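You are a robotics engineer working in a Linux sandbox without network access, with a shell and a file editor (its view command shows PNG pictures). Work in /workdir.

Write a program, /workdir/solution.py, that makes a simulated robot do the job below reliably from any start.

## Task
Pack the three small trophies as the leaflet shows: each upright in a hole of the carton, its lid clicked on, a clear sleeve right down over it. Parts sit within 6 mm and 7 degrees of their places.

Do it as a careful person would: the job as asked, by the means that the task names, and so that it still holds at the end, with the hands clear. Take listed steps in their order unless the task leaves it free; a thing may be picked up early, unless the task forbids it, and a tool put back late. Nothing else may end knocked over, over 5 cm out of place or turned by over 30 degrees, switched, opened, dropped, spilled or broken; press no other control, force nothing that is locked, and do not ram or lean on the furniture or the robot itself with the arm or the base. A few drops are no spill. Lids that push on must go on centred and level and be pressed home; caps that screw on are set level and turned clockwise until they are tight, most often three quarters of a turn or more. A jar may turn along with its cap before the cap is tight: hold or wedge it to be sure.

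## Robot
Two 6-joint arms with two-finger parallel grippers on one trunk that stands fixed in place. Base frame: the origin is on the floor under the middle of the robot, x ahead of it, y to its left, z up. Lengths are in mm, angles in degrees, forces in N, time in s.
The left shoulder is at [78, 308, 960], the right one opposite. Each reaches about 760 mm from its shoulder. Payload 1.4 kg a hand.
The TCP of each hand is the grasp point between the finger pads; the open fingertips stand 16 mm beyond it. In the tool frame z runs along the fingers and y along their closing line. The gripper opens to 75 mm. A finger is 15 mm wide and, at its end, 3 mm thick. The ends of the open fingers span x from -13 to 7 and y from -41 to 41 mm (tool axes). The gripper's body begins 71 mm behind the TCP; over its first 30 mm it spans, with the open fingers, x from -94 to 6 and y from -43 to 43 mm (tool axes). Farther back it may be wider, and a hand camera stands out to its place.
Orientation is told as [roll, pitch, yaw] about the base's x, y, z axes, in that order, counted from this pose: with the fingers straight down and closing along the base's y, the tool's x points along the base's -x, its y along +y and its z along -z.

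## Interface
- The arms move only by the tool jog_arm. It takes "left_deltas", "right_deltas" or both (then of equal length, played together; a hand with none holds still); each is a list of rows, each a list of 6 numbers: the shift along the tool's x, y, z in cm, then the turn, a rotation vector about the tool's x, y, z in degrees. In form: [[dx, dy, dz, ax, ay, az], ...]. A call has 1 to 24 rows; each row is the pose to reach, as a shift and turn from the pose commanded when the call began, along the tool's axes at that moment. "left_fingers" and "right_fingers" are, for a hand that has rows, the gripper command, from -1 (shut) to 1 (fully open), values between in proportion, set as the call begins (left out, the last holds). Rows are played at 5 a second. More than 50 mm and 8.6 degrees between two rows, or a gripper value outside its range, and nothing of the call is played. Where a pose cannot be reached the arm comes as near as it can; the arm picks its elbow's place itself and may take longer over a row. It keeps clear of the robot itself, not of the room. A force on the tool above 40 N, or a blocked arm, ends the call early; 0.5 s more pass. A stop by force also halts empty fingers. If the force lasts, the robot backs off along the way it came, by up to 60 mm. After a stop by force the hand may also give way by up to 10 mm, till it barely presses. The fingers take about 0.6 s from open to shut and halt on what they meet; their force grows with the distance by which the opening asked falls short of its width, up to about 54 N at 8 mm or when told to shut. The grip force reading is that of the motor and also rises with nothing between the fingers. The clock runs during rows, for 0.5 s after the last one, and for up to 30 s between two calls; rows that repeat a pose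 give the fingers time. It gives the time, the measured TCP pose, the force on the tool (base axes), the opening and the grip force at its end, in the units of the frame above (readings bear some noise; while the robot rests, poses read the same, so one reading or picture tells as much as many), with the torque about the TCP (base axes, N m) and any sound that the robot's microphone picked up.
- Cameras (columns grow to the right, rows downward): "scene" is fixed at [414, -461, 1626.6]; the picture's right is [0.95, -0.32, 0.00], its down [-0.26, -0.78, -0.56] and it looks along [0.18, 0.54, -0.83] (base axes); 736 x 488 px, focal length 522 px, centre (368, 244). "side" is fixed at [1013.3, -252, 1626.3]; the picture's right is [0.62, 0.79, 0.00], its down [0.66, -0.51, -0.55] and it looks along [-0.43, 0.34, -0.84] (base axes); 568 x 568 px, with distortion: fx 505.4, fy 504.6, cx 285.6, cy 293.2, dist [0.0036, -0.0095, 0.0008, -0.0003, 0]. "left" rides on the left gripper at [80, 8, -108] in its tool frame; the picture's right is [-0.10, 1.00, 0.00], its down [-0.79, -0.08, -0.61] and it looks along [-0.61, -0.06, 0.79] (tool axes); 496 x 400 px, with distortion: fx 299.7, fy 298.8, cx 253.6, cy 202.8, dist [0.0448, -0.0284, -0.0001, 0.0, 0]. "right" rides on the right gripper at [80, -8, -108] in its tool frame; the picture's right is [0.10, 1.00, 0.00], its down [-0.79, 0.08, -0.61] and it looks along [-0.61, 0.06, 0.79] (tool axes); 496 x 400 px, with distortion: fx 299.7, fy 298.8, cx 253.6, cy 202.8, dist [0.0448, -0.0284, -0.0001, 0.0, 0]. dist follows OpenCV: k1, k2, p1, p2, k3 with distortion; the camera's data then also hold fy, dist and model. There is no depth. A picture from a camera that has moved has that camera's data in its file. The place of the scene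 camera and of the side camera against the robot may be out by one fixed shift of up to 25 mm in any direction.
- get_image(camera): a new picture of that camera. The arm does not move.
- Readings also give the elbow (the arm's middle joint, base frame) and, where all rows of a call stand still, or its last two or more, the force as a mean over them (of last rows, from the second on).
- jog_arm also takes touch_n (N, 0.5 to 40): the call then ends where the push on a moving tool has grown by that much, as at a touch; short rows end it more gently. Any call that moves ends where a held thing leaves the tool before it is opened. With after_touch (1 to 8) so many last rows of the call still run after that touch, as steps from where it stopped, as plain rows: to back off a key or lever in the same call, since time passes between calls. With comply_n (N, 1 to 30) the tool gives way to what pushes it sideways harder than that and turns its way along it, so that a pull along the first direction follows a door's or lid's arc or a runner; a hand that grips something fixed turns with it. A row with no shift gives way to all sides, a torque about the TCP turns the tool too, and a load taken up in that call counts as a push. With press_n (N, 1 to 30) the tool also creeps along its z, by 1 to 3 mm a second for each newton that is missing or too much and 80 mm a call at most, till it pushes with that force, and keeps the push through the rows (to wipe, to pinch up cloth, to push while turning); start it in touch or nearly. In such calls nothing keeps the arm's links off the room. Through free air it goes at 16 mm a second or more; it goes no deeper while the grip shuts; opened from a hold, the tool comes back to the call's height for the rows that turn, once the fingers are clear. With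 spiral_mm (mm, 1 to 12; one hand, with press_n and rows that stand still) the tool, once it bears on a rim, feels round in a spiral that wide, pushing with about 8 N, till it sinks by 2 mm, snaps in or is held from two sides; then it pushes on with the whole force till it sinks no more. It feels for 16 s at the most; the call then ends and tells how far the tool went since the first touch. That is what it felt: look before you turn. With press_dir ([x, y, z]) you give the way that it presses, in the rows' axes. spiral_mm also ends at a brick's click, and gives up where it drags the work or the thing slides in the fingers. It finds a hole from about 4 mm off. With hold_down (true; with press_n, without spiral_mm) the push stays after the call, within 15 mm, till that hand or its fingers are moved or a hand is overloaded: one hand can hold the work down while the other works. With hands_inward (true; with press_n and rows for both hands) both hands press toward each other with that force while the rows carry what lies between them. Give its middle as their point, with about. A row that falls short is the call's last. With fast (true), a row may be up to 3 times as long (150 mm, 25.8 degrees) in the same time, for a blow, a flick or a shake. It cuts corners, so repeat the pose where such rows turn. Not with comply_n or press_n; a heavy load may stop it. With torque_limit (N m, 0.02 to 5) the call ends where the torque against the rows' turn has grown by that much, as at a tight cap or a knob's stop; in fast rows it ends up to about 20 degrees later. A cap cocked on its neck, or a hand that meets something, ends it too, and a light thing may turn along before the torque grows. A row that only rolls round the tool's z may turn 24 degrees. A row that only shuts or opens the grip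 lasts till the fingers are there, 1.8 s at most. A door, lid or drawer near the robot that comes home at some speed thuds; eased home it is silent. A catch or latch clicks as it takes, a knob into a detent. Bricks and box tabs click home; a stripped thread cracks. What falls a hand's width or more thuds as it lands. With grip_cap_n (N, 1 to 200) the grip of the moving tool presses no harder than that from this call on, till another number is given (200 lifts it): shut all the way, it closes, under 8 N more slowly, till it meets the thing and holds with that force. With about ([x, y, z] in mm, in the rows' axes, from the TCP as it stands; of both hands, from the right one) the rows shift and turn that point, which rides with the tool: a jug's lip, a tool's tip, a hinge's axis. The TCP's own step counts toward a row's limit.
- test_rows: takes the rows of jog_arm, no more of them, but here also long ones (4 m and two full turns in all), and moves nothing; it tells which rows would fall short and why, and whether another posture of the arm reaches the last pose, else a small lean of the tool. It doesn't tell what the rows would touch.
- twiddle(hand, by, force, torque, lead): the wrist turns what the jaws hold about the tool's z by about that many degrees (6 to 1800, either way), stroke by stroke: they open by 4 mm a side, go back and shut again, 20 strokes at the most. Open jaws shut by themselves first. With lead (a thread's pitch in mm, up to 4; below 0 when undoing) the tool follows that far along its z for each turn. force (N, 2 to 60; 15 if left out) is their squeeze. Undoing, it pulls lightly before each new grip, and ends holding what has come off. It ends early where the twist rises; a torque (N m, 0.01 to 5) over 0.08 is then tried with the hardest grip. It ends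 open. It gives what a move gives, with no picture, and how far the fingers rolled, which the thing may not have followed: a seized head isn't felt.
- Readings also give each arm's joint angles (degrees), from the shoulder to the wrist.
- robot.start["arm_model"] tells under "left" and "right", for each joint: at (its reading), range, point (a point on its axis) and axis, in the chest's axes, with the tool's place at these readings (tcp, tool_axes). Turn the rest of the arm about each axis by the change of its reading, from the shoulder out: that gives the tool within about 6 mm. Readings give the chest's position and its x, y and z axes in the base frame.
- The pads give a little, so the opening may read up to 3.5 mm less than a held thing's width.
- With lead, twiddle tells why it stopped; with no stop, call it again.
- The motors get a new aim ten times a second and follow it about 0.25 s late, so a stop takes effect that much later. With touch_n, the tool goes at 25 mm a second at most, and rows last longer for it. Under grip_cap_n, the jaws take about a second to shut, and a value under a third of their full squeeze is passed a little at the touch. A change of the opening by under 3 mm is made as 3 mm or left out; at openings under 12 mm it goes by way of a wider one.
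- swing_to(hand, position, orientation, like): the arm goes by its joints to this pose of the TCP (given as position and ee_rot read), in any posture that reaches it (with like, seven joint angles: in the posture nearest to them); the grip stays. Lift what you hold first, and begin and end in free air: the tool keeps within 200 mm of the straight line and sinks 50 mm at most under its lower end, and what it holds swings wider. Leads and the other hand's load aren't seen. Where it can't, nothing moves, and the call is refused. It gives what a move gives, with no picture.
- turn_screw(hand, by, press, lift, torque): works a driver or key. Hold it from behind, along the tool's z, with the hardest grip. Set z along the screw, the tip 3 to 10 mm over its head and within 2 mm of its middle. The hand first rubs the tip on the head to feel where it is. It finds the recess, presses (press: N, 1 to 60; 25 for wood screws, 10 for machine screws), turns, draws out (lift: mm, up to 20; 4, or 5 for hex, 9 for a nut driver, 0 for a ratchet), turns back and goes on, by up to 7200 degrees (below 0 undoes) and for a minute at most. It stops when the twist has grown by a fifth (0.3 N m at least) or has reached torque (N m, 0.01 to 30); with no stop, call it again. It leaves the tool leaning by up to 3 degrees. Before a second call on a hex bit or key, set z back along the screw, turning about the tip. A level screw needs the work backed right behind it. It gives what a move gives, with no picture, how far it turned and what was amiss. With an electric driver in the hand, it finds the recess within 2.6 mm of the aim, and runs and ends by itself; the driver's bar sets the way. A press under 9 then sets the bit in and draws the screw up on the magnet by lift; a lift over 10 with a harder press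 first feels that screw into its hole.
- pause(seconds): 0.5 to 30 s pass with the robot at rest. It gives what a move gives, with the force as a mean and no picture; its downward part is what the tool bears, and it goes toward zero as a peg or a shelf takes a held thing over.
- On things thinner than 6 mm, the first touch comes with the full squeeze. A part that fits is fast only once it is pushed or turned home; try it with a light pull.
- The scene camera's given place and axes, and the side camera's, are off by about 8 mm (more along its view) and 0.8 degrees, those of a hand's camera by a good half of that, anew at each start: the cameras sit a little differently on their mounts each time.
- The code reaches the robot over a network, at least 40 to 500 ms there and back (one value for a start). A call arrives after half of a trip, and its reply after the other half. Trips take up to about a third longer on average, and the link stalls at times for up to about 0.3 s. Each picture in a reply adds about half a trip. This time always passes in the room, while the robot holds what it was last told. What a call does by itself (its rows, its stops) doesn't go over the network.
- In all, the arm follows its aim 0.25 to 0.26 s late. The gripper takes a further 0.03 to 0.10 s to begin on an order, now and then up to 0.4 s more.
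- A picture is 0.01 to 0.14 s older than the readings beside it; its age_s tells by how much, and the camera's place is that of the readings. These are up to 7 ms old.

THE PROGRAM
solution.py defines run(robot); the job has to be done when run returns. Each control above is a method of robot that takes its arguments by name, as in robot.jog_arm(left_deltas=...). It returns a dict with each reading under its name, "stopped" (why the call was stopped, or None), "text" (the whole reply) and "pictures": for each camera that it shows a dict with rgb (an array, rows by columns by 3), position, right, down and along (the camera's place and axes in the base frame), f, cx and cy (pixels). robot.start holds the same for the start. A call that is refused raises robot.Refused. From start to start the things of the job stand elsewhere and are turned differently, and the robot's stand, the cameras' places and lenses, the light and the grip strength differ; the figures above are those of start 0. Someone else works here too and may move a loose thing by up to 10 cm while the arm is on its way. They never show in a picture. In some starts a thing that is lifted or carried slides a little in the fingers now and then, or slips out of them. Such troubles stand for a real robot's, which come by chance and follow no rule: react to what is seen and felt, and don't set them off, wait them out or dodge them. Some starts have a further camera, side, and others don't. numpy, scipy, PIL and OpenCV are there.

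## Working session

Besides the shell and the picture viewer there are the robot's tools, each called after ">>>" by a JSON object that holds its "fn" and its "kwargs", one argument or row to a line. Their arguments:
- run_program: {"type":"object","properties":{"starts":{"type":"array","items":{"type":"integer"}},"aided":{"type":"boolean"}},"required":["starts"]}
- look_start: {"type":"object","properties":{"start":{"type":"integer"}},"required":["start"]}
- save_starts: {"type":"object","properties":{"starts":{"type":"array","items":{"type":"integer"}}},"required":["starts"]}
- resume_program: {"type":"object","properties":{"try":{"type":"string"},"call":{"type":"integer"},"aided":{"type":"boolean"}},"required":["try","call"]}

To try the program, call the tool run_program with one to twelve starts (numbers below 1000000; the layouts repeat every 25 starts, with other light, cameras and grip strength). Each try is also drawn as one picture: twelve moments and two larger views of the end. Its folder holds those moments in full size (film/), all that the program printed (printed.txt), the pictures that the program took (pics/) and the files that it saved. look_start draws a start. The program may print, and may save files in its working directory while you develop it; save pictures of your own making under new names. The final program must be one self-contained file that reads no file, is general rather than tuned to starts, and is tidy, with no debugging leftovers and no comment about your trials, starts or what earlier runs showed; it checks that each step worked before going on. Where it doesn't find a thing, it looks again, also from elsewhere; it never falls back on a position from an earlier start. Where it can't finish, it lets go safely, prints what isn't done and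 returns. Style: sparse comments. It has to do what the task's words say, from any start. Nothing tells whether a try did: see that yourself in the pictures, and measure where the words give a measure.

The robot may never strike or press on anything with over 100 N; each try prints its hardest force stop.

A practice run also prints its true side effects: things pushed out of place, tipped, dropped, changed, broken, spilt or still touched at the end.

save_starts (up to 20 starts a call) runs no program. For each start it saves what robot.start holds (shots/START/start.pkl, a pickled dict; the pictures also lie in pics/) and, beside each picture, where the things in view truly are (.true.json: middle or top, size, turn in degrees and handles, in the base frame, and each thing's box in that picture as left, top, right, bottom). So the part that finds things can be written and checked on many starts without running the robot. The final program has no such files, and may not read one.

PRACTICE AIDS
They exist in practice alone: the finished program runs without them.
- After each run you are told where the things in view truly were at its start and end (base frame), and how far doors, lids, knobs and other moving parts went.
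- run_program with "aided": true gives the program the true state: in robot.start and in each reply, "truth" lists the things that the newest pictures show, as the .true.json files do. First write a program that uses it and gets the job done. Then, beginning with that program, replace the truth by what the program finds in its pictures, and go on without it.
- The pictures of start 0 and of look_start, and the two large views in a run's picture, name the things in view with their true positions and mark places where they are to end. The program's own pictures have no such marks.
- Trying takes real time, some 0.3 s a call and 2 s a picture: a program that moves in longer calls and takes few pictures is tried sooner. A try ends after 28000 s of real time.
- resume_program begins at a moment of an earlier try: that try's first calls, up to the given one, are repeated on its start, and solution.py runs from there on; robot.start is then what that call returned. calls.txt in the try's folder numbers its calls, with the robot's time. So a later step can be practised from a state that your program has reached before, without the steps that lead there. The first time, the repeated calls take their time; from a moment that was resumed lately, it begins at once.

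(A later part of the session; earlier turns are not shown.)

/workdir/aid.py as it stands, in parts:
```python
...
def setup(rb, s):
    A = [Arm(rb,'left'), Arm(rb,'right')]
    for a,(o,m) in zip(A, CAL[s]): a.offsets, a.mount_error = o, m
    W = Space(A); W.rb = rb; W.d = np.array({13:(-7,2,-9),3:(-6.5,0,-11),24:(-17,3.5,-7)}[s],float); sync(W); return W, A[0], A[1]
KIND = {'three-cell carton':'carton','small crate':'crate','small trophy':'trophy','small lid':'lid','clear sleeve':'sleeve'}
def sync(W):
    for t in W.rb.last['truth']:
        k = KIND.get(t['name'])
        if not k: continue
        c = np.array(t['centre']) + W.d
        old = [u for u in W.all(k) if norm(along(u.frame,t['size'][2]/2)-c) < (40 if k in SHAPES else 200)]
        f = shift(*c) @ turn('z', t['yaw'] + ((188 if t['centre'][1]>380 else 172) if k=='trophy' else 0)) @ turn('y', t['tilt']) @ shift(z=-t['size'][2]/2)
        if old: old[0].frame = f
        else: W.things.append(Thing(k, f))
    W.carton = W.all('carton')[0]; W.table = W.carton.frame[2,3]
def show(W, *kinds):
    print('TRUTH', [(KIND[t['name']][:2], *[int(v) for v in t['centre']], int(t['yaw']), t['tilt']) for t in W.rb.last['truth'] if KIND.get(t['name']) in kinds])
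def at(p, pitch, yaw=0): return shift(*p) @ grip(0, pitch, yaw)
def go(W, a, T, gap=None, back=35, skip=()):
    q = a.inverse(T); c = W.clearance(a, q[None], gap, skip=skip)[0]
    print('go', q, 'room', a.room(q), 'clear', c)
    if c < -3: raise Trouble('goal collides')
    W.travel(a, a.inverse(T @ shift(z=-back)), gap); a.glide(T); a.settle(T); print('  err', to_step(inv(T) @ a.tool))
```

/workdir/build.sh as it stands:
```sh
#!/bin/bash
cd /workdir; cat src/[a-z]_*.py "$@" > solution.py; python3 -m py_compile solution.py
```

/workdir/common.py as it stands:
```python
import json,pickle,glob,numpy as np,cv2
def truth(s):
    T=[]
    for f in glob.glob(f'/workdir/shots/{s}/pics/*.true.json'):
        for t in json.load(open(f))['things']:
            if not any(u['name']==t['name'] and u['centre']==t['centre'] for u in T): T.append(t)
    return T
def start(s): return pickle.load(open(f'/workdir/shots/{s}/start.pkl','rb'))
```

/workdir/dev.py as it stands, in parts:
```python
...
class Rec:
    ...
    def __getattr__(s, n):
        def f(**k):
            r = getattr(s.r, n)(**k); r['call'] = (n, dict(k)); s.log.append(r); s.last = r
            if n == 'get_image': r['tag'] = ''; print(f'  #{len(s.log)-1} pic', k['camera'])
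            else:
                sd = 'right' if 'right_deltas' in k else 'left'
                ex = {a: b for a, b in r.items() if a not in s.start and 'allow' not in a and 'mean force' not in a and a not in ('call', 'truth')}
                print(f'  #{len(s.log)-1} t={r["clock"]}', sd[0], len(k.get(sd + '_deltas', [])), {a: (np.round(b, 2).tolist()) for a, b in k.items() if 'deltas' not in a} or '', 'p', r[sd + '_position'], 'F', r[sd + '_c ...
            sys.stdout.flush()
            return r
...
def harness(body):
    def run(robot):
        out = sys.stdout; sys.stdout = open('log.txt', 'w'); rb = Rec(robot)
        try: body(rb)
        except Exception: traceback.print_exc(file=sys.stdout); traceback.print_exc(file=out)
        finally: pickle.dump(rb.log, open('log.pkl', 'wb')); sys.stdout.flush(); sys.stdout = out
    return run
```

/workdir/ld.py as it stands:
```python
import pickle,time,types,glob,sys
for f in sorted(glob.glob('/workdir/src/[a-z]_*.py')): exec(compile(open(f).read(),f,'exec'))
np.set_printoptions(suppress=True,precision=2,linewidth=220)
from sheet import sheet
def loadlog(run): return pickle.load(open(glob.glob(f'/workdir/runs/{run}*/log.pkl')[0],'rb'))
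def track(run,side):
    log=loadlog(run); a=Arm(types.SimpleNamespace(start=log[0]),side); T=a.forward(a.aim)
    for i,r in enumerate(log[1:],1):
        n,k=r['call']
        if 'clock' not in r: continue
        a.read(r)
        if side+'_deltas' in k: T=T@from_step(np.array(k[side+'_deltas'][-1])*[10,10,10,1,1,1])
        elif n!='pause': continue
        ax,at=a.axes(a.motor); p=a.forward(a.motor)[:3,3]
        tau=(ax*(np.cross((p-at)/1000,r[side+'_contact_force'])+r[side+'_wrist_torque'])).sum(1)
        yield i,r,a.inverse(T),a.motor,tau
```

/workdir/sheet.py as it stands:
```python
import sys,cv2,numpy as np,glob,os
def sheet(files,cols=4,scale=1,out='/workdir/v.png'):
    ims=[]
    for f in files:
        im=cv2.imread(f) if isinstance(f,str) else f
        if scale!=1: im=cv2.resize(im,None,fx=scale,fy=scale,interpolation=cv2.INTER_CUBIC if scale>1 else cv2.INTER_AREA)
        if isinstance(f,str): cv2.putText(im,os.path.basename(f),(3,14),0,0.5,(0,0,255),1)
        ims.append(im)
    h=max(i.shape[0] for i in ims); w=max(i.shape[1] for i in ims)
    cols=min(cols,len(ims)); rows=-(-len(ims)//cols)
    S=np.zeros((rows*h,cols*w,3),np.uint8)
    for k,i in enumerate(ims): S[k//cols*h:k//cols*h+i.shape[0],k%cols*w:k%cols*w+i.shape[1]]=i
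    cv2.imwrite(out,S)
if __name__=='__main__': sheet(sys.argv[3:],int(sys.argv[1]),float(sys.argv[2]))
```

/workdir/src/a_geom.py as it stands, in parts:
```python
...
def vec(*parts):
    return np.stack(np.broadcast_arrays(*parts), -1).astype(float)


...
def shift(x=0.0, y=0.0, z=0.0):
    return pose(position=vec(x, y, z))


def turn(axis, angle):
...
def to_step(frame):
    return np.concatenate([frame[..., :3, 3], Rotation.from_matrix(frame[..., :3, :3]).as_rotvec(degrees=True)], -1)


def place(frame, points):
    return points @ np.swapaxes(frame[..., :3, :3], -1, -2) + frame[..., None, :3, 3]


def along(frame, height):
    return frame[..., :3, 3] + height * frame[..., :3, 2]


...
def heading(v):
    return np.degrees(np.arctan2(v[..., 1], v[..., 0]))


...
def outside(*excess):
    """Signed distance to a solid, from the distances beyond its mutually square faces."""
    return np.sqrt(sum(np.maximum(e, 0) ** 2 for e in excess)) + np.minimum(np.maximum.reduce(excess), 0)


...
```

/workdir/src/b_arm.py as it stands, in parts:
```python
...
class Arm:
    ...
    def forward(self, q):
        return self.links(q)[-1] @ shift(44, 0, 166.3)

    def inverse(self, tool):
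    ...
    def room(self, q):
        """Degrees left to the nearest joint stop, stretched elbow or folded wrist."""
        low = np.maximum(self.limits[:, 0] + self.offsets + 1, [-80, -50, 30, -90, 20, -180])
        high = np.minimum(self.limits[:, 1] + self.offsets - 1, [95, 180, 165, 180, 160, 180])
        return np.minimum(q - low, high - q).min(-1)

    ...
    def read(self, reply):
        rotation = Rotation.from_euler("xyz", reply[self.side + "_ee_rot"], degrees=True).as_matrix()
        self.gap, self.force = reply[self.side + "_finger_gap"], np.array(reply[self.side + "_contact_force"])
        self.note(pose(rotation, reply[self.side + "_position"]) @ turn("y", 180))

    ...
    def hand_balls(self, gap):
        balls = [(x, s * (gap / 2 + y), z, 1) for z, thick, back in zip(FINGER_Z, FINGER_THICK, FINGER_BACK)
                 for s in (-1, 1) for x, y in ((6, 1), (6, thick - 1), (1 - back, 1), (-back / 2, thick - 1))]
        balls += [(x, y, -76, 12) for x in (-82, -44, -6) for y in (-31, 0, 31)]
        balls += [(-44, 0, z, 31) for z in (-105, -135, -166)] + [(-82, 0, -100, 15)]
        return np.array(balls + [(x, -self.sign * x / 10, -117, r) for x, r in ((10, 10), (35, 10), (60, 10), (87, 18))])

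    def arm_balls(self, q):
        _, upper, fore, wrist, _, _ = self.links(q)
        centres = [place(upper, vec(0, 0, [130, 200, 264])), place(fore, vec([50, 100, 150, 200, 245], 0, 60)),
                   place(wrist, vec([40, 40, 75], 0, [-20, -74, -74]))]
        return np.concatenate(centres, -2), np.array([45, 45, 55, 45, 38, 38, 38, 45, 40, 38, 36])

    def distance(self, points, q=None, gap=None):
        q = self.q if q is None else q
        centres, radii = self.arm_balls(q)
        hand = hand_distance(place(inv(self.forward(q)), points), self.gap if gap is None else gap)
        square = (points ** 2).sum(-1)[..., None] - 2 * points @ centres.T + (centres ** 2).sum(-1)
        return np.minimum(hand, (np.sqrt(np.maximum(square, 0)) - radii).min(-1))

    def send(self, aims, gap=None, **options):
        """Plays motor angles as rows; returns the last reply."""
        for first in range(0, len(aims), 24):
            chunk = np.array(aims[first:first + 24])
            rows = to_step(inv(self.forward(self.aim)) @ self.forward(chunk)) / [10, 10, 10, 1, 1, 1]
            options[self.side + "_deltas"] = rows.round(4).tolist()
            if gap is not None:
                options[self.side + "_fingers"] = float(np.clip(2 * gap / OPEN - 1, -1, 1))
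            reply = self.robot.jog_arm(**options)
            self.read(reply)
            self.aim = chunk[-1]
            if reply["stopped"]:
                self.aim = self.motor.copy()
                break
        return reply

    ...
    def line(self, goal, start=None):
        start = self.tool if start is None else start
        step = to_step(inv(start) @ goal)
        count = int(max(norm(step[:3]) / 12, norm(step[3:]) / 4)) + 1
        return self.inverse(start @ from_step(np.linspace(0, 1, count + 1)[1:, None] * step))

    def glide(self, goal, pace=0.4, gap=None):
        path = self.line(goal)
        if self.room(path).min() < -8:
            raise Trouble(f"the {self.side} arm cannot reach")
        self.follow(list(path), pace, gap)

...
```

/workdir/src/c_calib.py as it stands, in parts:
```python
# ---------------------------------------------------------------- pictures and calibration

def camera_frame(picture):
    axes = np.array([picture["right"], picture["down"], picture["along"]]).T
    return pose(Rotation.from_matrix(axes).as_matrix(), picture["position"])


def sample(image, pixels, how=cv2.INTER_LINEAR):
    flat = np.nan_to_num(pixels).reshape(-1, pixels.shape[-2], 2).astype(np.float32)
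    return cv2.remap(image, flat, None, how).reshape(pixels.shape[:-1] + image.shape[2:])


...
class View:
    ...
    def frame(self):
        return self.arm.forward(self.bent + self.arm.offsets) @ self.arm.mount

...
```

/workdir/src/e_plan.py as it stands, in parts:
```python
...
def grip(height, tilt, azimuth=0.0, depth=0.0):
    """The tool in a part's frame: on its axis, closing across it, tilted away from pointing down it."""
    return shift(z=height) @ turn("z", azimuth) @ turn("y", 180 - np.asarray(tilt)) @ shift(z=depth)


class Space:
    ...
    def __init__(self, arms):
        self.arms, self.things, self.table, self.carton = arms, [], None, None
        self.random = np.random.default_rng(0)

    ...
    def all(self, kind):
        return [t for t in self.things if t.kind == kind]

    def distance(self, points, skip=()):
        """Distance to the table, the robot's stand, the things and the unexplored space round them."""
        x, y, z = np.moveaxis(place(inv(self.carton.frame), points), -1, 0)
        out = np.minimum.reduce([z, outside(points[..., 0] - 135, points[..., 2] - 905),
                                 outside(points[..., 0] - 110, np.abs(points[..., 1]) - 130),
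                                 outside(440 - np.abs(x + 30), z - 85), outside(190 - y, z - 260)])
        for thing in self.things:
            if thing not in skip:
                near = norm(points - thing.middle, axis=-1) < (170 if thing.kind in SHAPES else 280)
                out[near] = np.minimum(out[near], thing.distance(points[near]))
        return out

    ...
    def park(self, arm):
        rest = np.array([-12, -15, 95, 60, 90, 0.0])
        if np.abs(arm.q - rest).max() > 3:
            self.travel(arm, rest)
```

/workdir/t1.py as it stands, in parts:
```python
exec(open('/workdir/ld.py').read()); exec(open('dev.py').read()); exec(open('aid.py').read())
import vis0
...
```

```bash
cd /workdir && sed -i "s/13:(-7,2,-9)/13:(-8.4,2,-7.5)/; s/        if old: old\[0\].frame = f/        if k=='trophy' and t['tilt']>70: f = shift(z=-7) @ f\n        if old: old[0].frame = f/" aid.py && python3 - <<'E'
s=open('/workdir/src/b_arm.py').read()
s=s.replace('''            if reply["stopped"]:
                self.aim = self.motor.copy()
                break''','''            if "out of reach" in reply["text"]:
                reply["stopped"] = "out of reach"
            if reply["stopped"]:
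                self.aim = self.motor.copy()
                break''')
open('/workdir/src/b_arm.py','w').write(s)
E
cat > exp.py <<'E'
def body(rb):
    W, L, R = setup(rb, 13)
    pic = lambda a: rb.get_image(camera=a.side)
    W.park(R)
    tr = W.all('trophy')[0]
    T = at(along(tr.frame, 137), 8, -4) @ shift(z=-5); go(W, L, T, 55, 70, [tr])
    L.send([L.aim] * 2, 0, grip_cap_n=1); pic(L); show(W, 'trophy')
    tip = tr.frame[:3,3]; d = T[:3,3] - tip
    for a in (15, 30, 50, 70, 80):
        p = tip + place(turn('z',-4) @ turn('y', -a) @ turn('z',4), d[None])[0]
        L.glide(at(p, 8 + a*0.4, -4)); pic(L); show(W, 'trophy')
    for a in (50, 20, 0):
        p = tip + place(turn('z',-4) @ turn('y', -a) @ turn('z',4), d[None])[0]
        L.glide(at(p, 8 + a*0.4, -4))
    L.send([L.aim] * 2, 55); L.glide(shift(z=80) @ T); W.park(L)
    rng = np.random.default_rng(1); N = 200000
    F = shift(rng.uniform(330,480,N), rng.uniform(-80,120,N), rng.uniform(850,1000,N)) @ turn('z', rng.uniform(-180,180,N)) @ turn('y', rng.uniform(20,130,N)) @ shift(z=-100)
    hl = rng.choice([12., 88.], N)
    TL = F @ grip(hl, rng.choice([110., 125., -55., -70.], N), rng.uniform(0,360,N), -6); TR = F @ grip(135, rng.uniform(20,60,N), rng.uniform(0,360,N), -3)
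    ql, qr = L.inverse(TL), R.inverse(TR); ok = np.flatnonzero((L.room(ql) > 8) & (R.room(qr) > 8)); print(len(ok))
    out = []
    for i in ok:
        b = R.hand_balls(75); c, r = R.arm_balls(qr[i]); P = np.vstack([place(TR[i], b[:,:3]), c]); d = (L.distance(P, ql[i], 55) - np.r_[b[:,3], r])
        if d.min() < -10: continue
        rows = {a.side + '_deltas': [(to_step(inv(a.forward(a.aim)) @ T) / [10,10,10,1,1,1]).tolist()] for a, T in ((L, TL[i]), (R, TR[i]))}
        t = time.time(); res = rb.r.test_rows(**rows); print('TEST', hl[i], d[:len(b)].min().round(1), d[len(b):].min().round(1), round(time.time()-t,1), res if len(out) < 3 else res['text'][:200].replace('\n',' | ')); out.append((ql[i], qr[i], res))
        if len(out) > 40: break
    pickle.dump(out, open('tests.pkl','wb'))
run = harness(body)
E
./build.sh dev.py aid.py exp.py
```

```text
(no output)
```

>>> {"fn": "run_program", "kwargs": {
  "starts": [13],
  "aided": true
}}

```text
start 13: the program ran to its end; ended at 2 s after 1 calls; force stops 0; side effects: none; picture: runs/011_start13/film.png
truly, at the start (base frame, mm): three-cell carton middle [385.0, 1.0, 757.0], turned -93.0 degrees; small trophy middle [431.0, 394.0, 767.0], turned 168.0 degrees; clear sleeve middle [355.0, -279.0, 822.0], turned -89.0 degrees; small trophy middle [429.0, 313.0, 767.0], turned 5.0 degrees; clear sleeve middle [457.0, -277.0, 822.0], turned -89.0 degrees; small trophy middle [422.0, 232.0, 767.0], turned -175.0 degrees; clear sleeve middle [559.0, -275.0, 822.0], turned -89.0 degrees; small lid middle [365.0, -187.0, 761.0], turned -89.0 degrees; small lid middle [455.0, -185.0, 761.0], turned -89.0 degrees; small lid middle [545.0, -184.0, 761.0], turned -89.0 degrees; small crate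 middle [428.0, 313.0, 768.0], turned -93.0 degrees; champion plate middle [363.0, 543.0, 773.0], turned -90.0 degrees; slotted block middle [363.0, 543.0, 753.0], turned -90.0 degrees; two-handled cup middle [463.0, 534.0, 774.0], turned -90.0 degrees; sleeve tray middle [456.0, -237.0, 744.0], turned -89.0 degrees; folded yellow t-shirt middle [484.0, -487.0, 790.0], turned -90.0 degrees
truly, at the end (base frame, mm): three-cell carton middle [385.0, 1.0, 757.0], turned -93.0 degrees; small trophy middle [431.0, 394.0, 767.0], turned 168.0 degrees; clear sleeve middle [355.0, -279.0, 822.0], turned -89.0 degrees; small trophy middle [429.0, 313.0, 767.0], turned 5.0 degrees; clear sleeve middle [457.0, -277.0, 822.0], turned -89.0 degrees; small trophy middle [422.0, 232.0, 767.0], turned -175.0 degrees; clear sleeve middle [559.0, -275.0, 822.0], turned -89.0 degrees; small lid middle [365.0, -187.0, 761.0], turned -89.0 degrees; small lid middle [455.0, -185.0, 761.0], turned -89.0 degrees; small lid middle [545.0, -184.0, 761.0], turned -89.0 degrees; small crate middle [428.0, 313.0, 768.0], turned -93.0 degrees; champion plate middle [363.0, 543.0, 773.0], turned -90.0 degrees; slotted block middle [363.0, 543.0, 753.0], turned -90.0 degrees; two-handled cup middle [463.0, 534.0, 774.0], turned -90.0 degrees; folded yellow t-shirt middle [484.0, -487.0, 790.0], turned -90.0 degrees; folded yellow t-shirt middle [492.0, -481.0, 769.0], turned -88.0 degrees
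Traceback (most recent call last):
  File "solution.py", line 643, in run
    try: body(rb)
         ~~~~^^^^
  File "solution.py", line 677, in body
    T = at(along(tr.frame, 137), 8, -4) @ shift(z=-5); go(W, L, T, 55, 70, [tr])
                                                       ~~^^^^^^^^^^^^^^^^^^^^^^^
  File "solution.py", line 670, in go
    if c < -3: raise Trouble('goal collides')
               ^^^^^^^^^^^^^^^^^^^^^^^^^^^^^^
<run_path>.Trouble: goal collides
```

```bash
cd /workdir && cat > lg.sh <<'E'
#!/bin/bash
cat /workdir/runs/$1*/log.txt | sed "s/'left_fingers'/f/;s/'right_fingers'/f/;s/'grip_cap_n'/cap/;s/  */ /g" | grep -v ' pic ' | cut -c1-${2:-220}
E
chmod +x lg.sh; ./lg.sh 011 420; python3 sheet.py 6 0.6 $(ls runs/011_start13/pics/*left.png | tail -6)
```

```text
 #1 t=2.1 r 7 p [360.6, -365.5, 1109.3] F [0.6, 0.1, -0.4] gap 74.9 0.1 
go [-11.48 50.17 82.51 39.61 87.87 -15.34] room 48.76261241426758 clear -25.296490716032395
Traceback (most recent call last):
 File "solution.py", line 643, in run
 try: body(rb)
 ~~~~^^^^
 File "solution.py", line 677, in body
 T = at(along(tr.frame, 137), 8, -4) @ shift(z=-5); go(W, L, T, 55, 70, [tr])
 ~~^^^^^^^^^^^^^^^^^^^^^^^
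 File "solution.py", line 670, in go
 if c < -3: raise Trouble('goal collides')
 ^^^^^^^^^^^^^^^^^^^^^^^^^^^^^^
<run_path>.Trouble: goal collides
```

View /workdir/v.png

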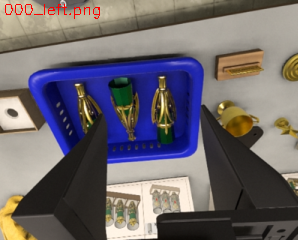

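```bash
cd /workdir && python3 - <<'E'
from common import *
import collections
np.set_printoptions(suppress=True,precision=0,linewidth=200)
D=collections.defaultdict(list)
for s in range(100):
    T=truth(s); c=[t for t in T if 'carton' in t['name']]
    if not c: continue
    c=c[0]; a=np.radians(c['yaw']); R=np.array([[np.cos(a),np.sin(a)],[-np.sin(a),np.cos(a)]])
    for t in T: D[t['name']].append([*(R@(np.array(t['centre'])-c['centre'])[:2]),t['foot_top_z'][1]-c['foot_top_z'][0],(t.get('yaw',0)-c['yaw']+180)%360-180,*t['size'],s])
for k,v in D.items(): v=np.array(v); print(k,len(v),v.min(0)[:4],v.max(0)[:4],np.median(v,0)[4:7])
v=np.array(D['packing leaflet']); print(v[np.argsort(v[:,1])][:12])
E
```

```text
three-cell carton 100 [ 0.  0. 38.  0.] [ 0.  0. 38.  0.] [246.  84.  38.]
small trophy 300 [-395. -152.   63. -108.] [-205.   77.   64.  120.] [ 55.  58. 149.]
clear sleeve 300 [ 215.  -84.  164. -168.] [304. 282. 164.  71.] [ 73.  73. 160.]
small lid 300 [131. -70.  42.  -5.] [217. 245.  42.  26.] [48. 48. 38.]
champion plate 75 [-549. -332.   50.   -5.] [-446.    7.   50.   25.] [56.  3. 30.]
slotted block 74 [-549. -332.   29.   -5.] [-446.    7.   29.   25.] [80. 45. 29.]
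small crate 91 [-314. -124.   60.  -10.] [-280.   75.   60.   21.] [300. 230.  60.]
two-handled cup 72 [-541. -238.   72.   -5.] [-480.  106.   72.   25.] [91. 54. 72.]
sleeve tray 88 [208.  22.  12.  -5.] [258. 173.  12.  26.] [190. 300.  12.]
knobbed lid 45 [-667. -253.   38.   -5.] [-602.   39.   38.   21.] [56. 56. 38.]
upper deck 3 [-556.  163.   75.   -4.] [-543.  221.   75.    0.] [140. 127.  75.]
folded yellow t-shirt 70 [426.   7.  22.  -6.] [501. 251.  63.  27.] [189. 229.  21.]
ringed riser 3 [-750. -146.   30.    0.] [-734.  -52.   30.    8.] [31. 31. 30.]Traceback (most recent call last):
  File "<stdin>", line 11, in <module>
IndexError: too many indices for array: array is 1-dimensional, but 2 were indexed
```

```bash
cd /workdir && python3 - <<'E'
exec(open('/workdir/ld.py').read())
from common import *
ims=[]
for l in range(25):
    acc=[]
    for s in range(l,100,25):
        T=truth(s); tr=sorted([t['centre'] for t in T if 'trophy' in t['name']],key=lambda c:c[1]); tr=np.array(tr); c=[t for t in T if 'carton' in t['name']][0]
        F=shift(*tr.mean(0)[:2],c['foot_top_z'][0])@turn('z',heading(tr[0]-tr[2]))
        X,Y=np.meshgrid(np.arange(-350,950,3.3),np.arange(500,-300,-3.3)); P=place(F,vec(X,Y,0))
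        for n,p in start(s)['pictures'].items():
            if n in('scene','side'):
                q=place(inv(camera_frame(p)),P); im=sample(p['rgb'],q[...,:2]/q[...,2:]*p['f']+[p['cx'],p['cy']]); acc.append(((im.min(2)>70).mean()-p['position'][0]/5000,im))
    im=np.ascontiguousarray(max(acc,key=lambda a:a[0])[1][...,::-1])
    for y in (200,300,-150): cv2.line(im,(0,int((500-y)/3.3)),(400,int((500-y)/3.3)),(0,0,255),1)
    cv2.putText(im,str(l),(3,14),0,0.5,(0,255,0),2); ims.append(im)
sheet(ims,5)
E
```

```text
(no output)
```

View /workdir/v.png

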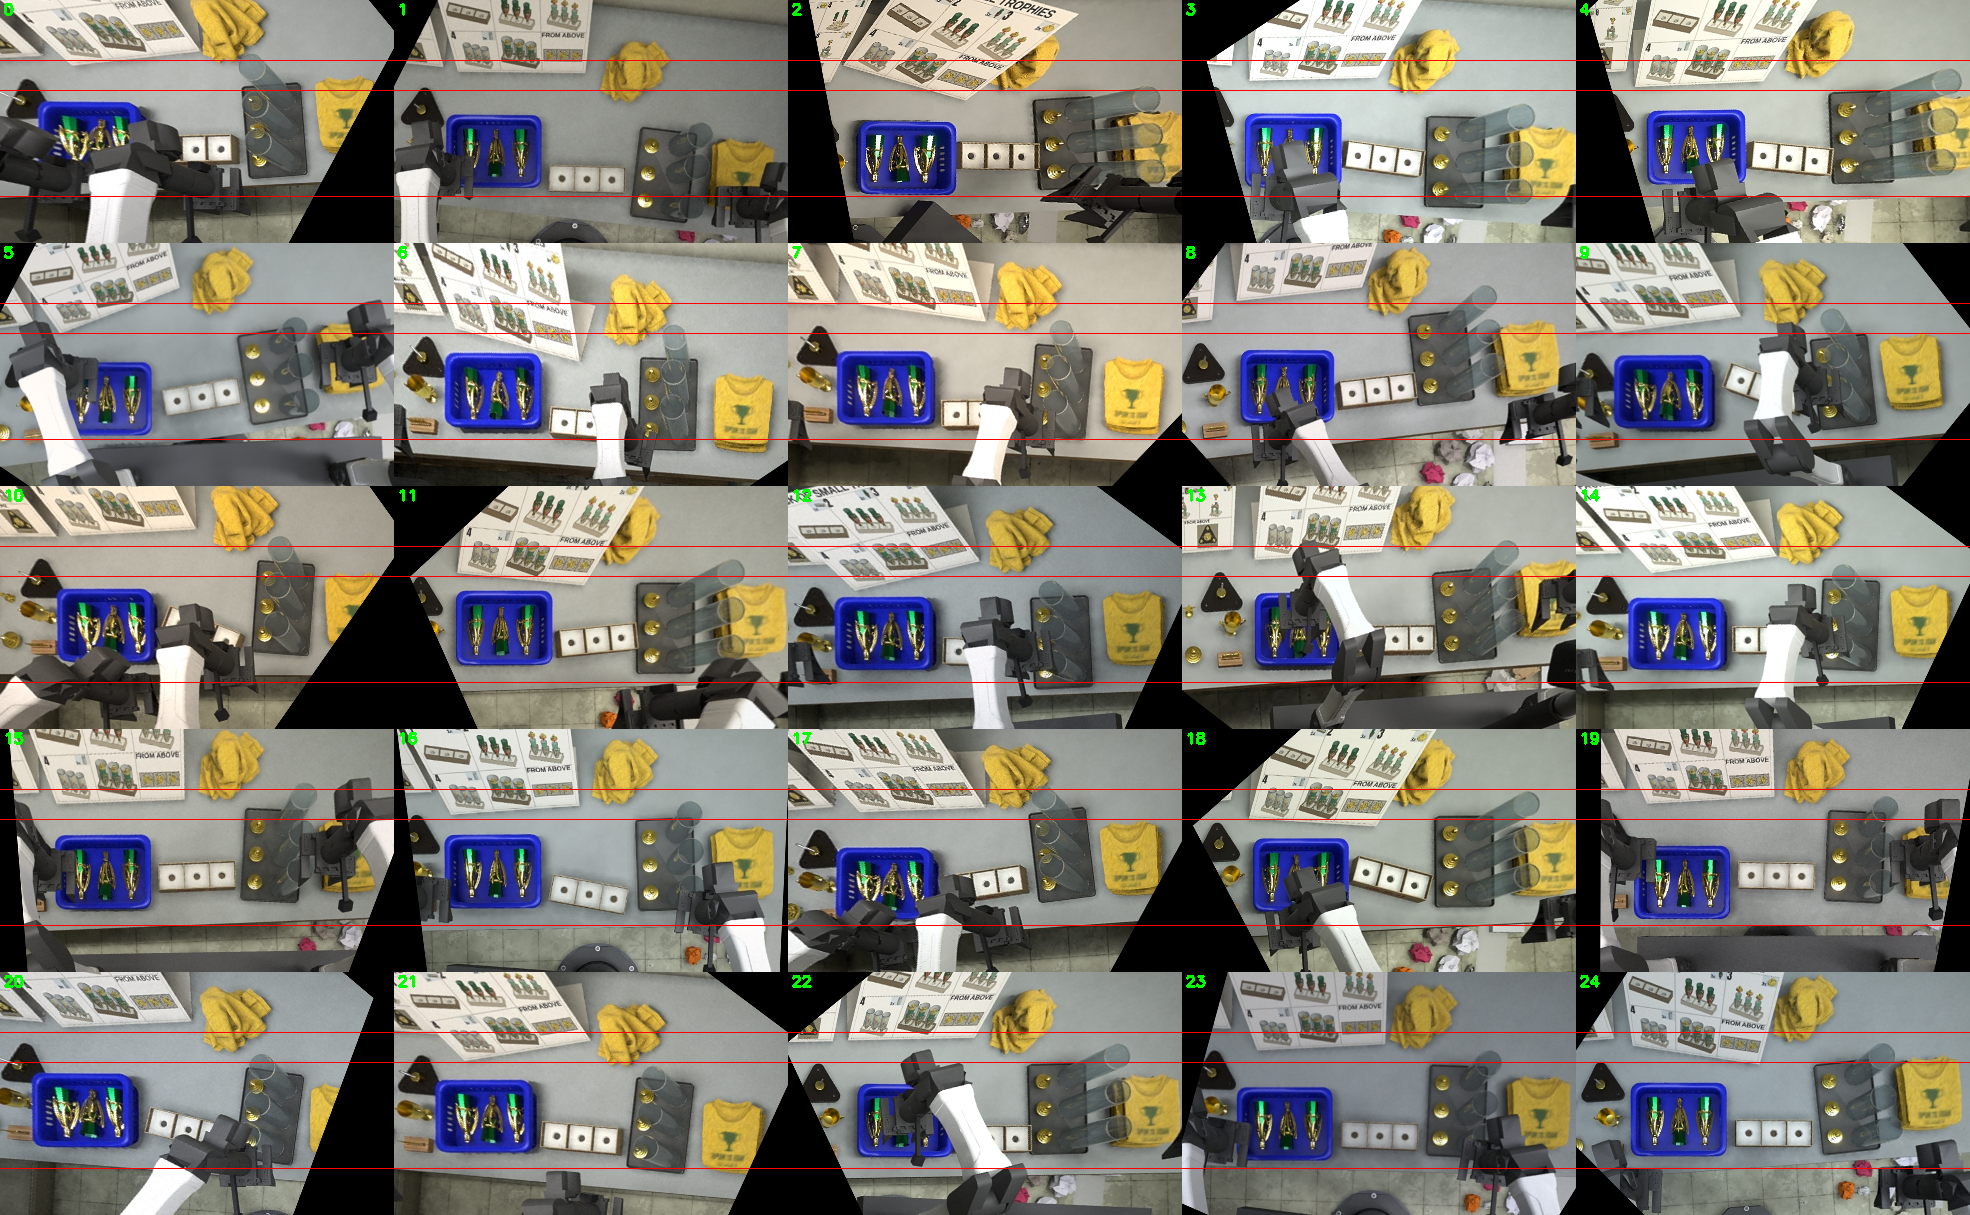

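```bash
cd /workdir && python3 - <<'E'
s=open('src/e_plan.py').read()
s=s.replace("place(inv(self.carton.frame), points)","place(inv(self.crate.frame), points)").replace("outside(440 - np.abs(x + 30), z - 85), outside(190 - y, z - 260)","outside(440 - np.abs(x - 275), z - 75), outside(x - 340, 165 + 0.25 * z - y, z - 270)")
s=s.replace("self.table, self.carton = arms, [], None, None","self.table, self.carton, self.crate = arms, [], None, None, None")
open('src/e_plan.py','w').write(s)
E
sed -i "s/W.carton = W.all('carton')\[0\];/W.carton = W.all('carton')[0]; W.crate = W.all('crate')[0];/" aid.py; ./build.sh dev.py aid.py exp.py
```

```text
(no output)
```

>>> {"fn": "run_program", "kwargs": {
  "starts": [13],
  "aided": true
}}

```text
start 13: the program ran to its end; ended at 49 s after 67 calls; force stops 0; side effects: none; picture: runs/012_start13/film.png
truly, at the start (base frame, mm): three-cell carton middle [385.0, 1.0, 757.0], turned -93.0 degrees; small trophy middle [431.0, 394.0, 767.0], turned 168.0 degrees; clear sleeve middle [355.0, -279.0, 822.0], turned -89.0 degrees; small trophy middle [429.0, 313.0, 767.0], turned 5.0 degrees; clear sleeve middle [457.0, -277.0, 822.0], turned -89.0 degrees; small trophy middle [422.0, 232.0, 767.0], turned -175.0 degrees; clear sleeve middle [559.0, -275.0, 822.0], turned -89.0 degrees; small lid middle [365.0, -187.0, 761.0], turned -89.0 degrees; small lid middle [455.0, -185.0, 761.0], turned -89.0 degrees; small lid middle [545.0, -184.0, 761.0], turned -89.0 degrees; small crate middle [428.0, 313.0, 768.0], turned -93.0 degrees; champion plate middle [363.0, 543.0, 773.0], turned -90.0 degrees; slotted block middle [363.0, 543.0, 753.0], turned -90.0 degrees; two-handled cup middle [463.0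, 534.0, 774.0], turned -90.0 degrees; sleeve tray middle [456.0, -237.0, 744.0], turned -89.0 degrees; folded yellow t-shirt middle [484.0, -487.0, 790.0], turned -90.0 degrees
truly, at the end (base frame, mm): three-cell carton middle [385.0, 1.0, 757.0], turned -93.0 degrees; small trophy middle [431.0, 394.0, 767.0], turned -177.0 degrees; clear sleeve middle [355.0, -279.0, 822.0], turned -89.0 degrees; small trophy middle [427.0, 314.0, 767.0], turned 6.0 degrees; clear sleeve middle [457.0, -277.0, 822.0], turned -89.0 degrees; small trophy middle [420.0, 233.0, 767.0], turned -174.0 degrees; clear sleeve middle [559.0, -275.0, 822.0], turned -89.0 degrees; small lid middle [365.0, -187.0, 761.0], turned -89.0 degrees; small lid middle [455.0, -185.0, 761.0], turned -89.0 degrees; small lid middle [545.0, -184.0, 761.0], turned -89.0 degrees; small crate middle [426.0, 314.0, 768.0], turned -93.0 degrees; folded yellow t-shirt middle [484.0, -487.0, 790.0], turned -90.0 degrees; folded yellow t-shirt middle [492.0, -481.0, 769.0], turned -88.0 degrees; champion plate middle [363.0, 543.0, 773.0], turned -90.0 degrees; two-handled cup middle [463.0, 534.0, 774.0], turned -90.0 degrees; folded yellow t-shirt middle [484.0, -490.0, 748.0], turned -91.0 degrees
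```

```bash
cd /workdir && ./lg.sh 012 380; python3 sheet.py 6 0.6 $(ls runs/012_start13/pics/*left.png | tail -6)
```

```text
 #1 t=2.1 r 7 p [360.7, -365.2, 1108.8] F [1.0, -0.1, 0.5] gap 74.9 0.1 
go [-11.48 50.17 82.51 39.61 87.87 -15.34] room 48.76261241426758 clear 9.398253768079574
 #2 t=4.2 l 7 {f: 0.47} p [483.3, 387.5, 841.1] F [6.2, 2.6, 0.0] gap 55.0 0.0 
 #3 t=6.5 l 8 p [494.2, 390.1, 772.1] F [-1.1, -0.5, 1.5] gap 55.0 0.1 
 #4 t=7.5 l 1 p [493.6, 389.1, 770.7] F [-3.5, 0.8, 2.0] gap 55.0 0.1 
 #5 t=8.4 l 1 p [492.3, 387.7, 769.3] F [-4.8, 0.6, 1.9] gap 55.0 0.1 
 #6 t=9.4 l 1 p [492.7, 387.7, 769.6] F [-0.1, 1.3, 1.5] gap 55.0 0.1 
 #7 t=10.3 l 1 p [493.0, 388.3, 769.6] F [3.8, 0.9, 0.5] gap 55.0 0.1 
 #8 t=11.2 l 1 p [492.4, 388.9, 769.2] F [-9.1, -1.9, 1.9] gap 55.0 0.1 
 err [ 1.21 -0.57 0.03 0.04 0.02 0.01]
 #9 t=13.8 l 2 {cap: 1, f: -1.0} p [492.9, 390.0, 769.7] F [-5.3, -0.8, 0.9] gap 43.5 5.5 
TRUTH [('tr', 432, 392, 767, -178, 85), ('tr', 430, 313, 767, 5, 85), ('tr', 422, 232, 767, -175, 85)]
 #11 t=16.0 l 5 p [483.5, 388.7, 802.9] F [4.7, 2.6, -2.3] gap 43.5 6.1 
TRUTH [('tr', 422, 393, 793, 179, 79), ('tr', 430, 313, 767, 5, 85), ('tr', 422, 232, 767, -175, 85)]
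 #13 t=18.5 l 5 p [467.7, 391.5, 835.6] F [1.9, 0.5, -0.5] gap 43.2 5.5 
TRUTH [('tr', 409, 394, 817, 178, 71), ('tr', 430, 313, 767, 5, 85), ('tr', 422, 232, 767, -175, 85)]
 #15 t=20.8 l 6 p [431.1, 393.1, 868.5] F [1.6, 0.6, -0.1] gap 43.2 5.0 
TRUTH [('tr', 388, 394, 819, 176, 43), ('tr', 426, 314, 767, 6, 85), ('tr', 420, 232, 767, -174, 85)]
 #17 t=23.1 l 6 p [387.2, 397.3, 887.9] F [2.8, 0.5, -0.1] gap 43.2 4.4 
TRUTH [('tr', 367, 397, 822, 176, 21), ('tr', 426, 314, 767, 6, 85), ('tr', 420, 232, 767, -174, 85)]
 #19 t=24.9 l 4 p [362.9, 399.1, 892.0] F [2.3, 1.4, 0.5] gap 43.2 4.1 
TRUTH [('tr', 355, 398, 822, 176, 11), ('tr', 426, 314, 767, 6, 85), ('tr', 420, 232, 767, -174, 85)]
 #21 t=28.0 l 10 p [430.3, 392.2, 867.3] F [-2.0, -0.3, -0.4] gap 43.2 4.3 
 #22 t=30.6 l 9 p [479.2, 388.8, 814.6] F [-3.2, 0.7, 0.2] gap 43.2 4.1 
 #23 t=32.4 l 5 p [491.4, 388.4, 773.3] F [-6.7, -1.4, 3.0] gap 43.2 4.5 
 #24 t=33.8 l 2 {f: 0.47} p [491.6, 388.3, 773.6] F [-2.0, -0.8, 2.3] gap 55.4 0.1 
 #25 t=36.3 l 9 p [491.7, 389.0, 847.0] F [-0.5, 0.2, -1.3] gap 55.4 0.0 
 #26 t=39.0 l 10 p [361.9, 360.8, 1111.4] F [1.0, 0.5, 1.9] gap 55.4 0.1 
1954
TEST 88.0 16.6 49.2 0.4 {'stopped': None, 'text': 'every row is in reach', 'every row is in reach': '', 'truth': [{'name': 'three-cell carton', 'centre': [385.0, 1.0, 757.0], 'size': [246.0, 84.0, 38.0], 'yaw': -93.0, 'tilt': 0, 'foot_top_z': [738.0, 776.0]}, {'name': 'small trophy', 'centre': [431.0, 394.0, 767.0], 'size': [55.0, 58.0, 149.0], 'yaw': -177.0, 'tilt': 85, 'foot_
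TEST 12.0 48.0 95.9 0.1 {'stopped': None, 'text': 'every row is in reach', 'every row is in reach': '', 'truth': [{'name': 'three-cell carton', 'centre': [385.0, 1.0, 757.0], 'size': [246.0, 84.0, 38.0], 'yaw': -93.0, 'tilt': 0, 'foot_top_z': [738.0, 776.0]}, {'name': 'small trophy', 'centre': [431.0, 394.0, 767.0], 'size': [55.0, 58.0, 149.0], 'yaw': -177.0, 'tilt': 85, 'foot_
TEST 88.0 16.1 119.0 0.2 {'stopped': None, 'text': 'every row is in reach', 'every row is in reach': '', 'truth': [{'name': 'three-cell carton', 'centre': [385.0, 1.0, 757.0], 'size': [246.0, 84.0, 38.0], 'yaw': -93.0, 'tilt': 0, 'foot_top_z': [738.0, 776.0]}, {'name': 'small trophy', 'centre': [431.0, 394.0, 767.0], 'size': [55.0, 58.0, 149.0], 'yaw': -177.0, 'tilt': 85, 'foot
TEST 12.0 50.5 171.9 0.2 every row is in reach
TEST 12.0 7.4 109.6 0.2 left hand would fall short: row 1 (row 1: joint 6 at its end (1 is at the shoulder); short by 260.0 mm and 97.0 degrees; another posture of the arm reaches the last pose)
TEST 12.0 31.0 132.6 0.2 every row is in reach
TEST 12.0 82.6 190.9 0.2 every row is in reach
TEST 88.0 23.3 123.1 0.2 every row is in reach
TEST 88.0 14.9 88.6 0.2 every row is in reach
TEST 12.0 81.5 124.9 0.2 every row is in reach
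TEST 88.0 15.4 120.3 0.2 every row is in reach
TEST 12.0 57.6 163.1 0.2 every row is in reach
TEST 12.0 80.6 169.3 0.2 every row is in reach
TEST 12.0 -1.7 -7.3 0.2 every row is in reach
TEST 12.0 81.5 177.8 0.2 every row is in reach
TEST 88.0 3.9 34.6 0.2 every row is in reach
TEST 12.0 79.0 166.0 0.2 every row is in reach
TEST 12.0 5.4 113.8 0.2 every row is in reach
TEST 12.0 26.1 123.6 0.2 every row is in reach
TEST 12.0 31.6 140.2 0.2 every row is in reach
TEST 12.0 15.2 100.6 0.3 every row is in reach
TEST 88.0 -1.0 39.1 0.2 left hand would fall short: row 1 (row 1: the arm would meet the other arm; short by 22.0 mm and 5.0 degrees; another posture of the arm reaches the last pose) | right hand would fall short: row 1 (row 
TEST 88.0 6.6 83.0 0.2 every row is in reach
TEST 88.0 -6.9 56.3 0.2 every row is in reach
TEST 88.0 16.5 134.9 0.1 every row is in reach
TEST 12.0 9.2 118.5 0.2 every row is in reach
TEST 12.0 47.7 102.2 0.2 every row is in reach
TEST 88.0 15.9 57.6 0.2 every row is in reach
TEST 12.0 26.3 119.7 0.2 every row is in reach
TEST 88.0 6.1 69.9 0.2 every row is in reach
TEST 88.0 3.9 71.3 0.2 every row is in reach
TEST 12.0 74.1 182.1 0.2 every row is in reach
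TEST 12.0 56.5 89.2 0.2 every row is in reach
TEST 88.0 -9.9 27.7 0.2 every row is in reach
TEST 12.0 79.3 196.1 0.2 every row is in reach
TEST 12.0 74.6 159.8 0.2 every row is in reach
TEST 88.0 14.9 100.3 0.2 every row is in reach
TEST 12.0 22.8 120.6 0.2 every row is in reach
TEST 88.0 16.4 95.4 0.2 every row is in reach
TEST 88.0 18.2 140.6 0.2 every row is in reach
TEST 12.0 27.2 136.0 0.2 every row is in reach
```

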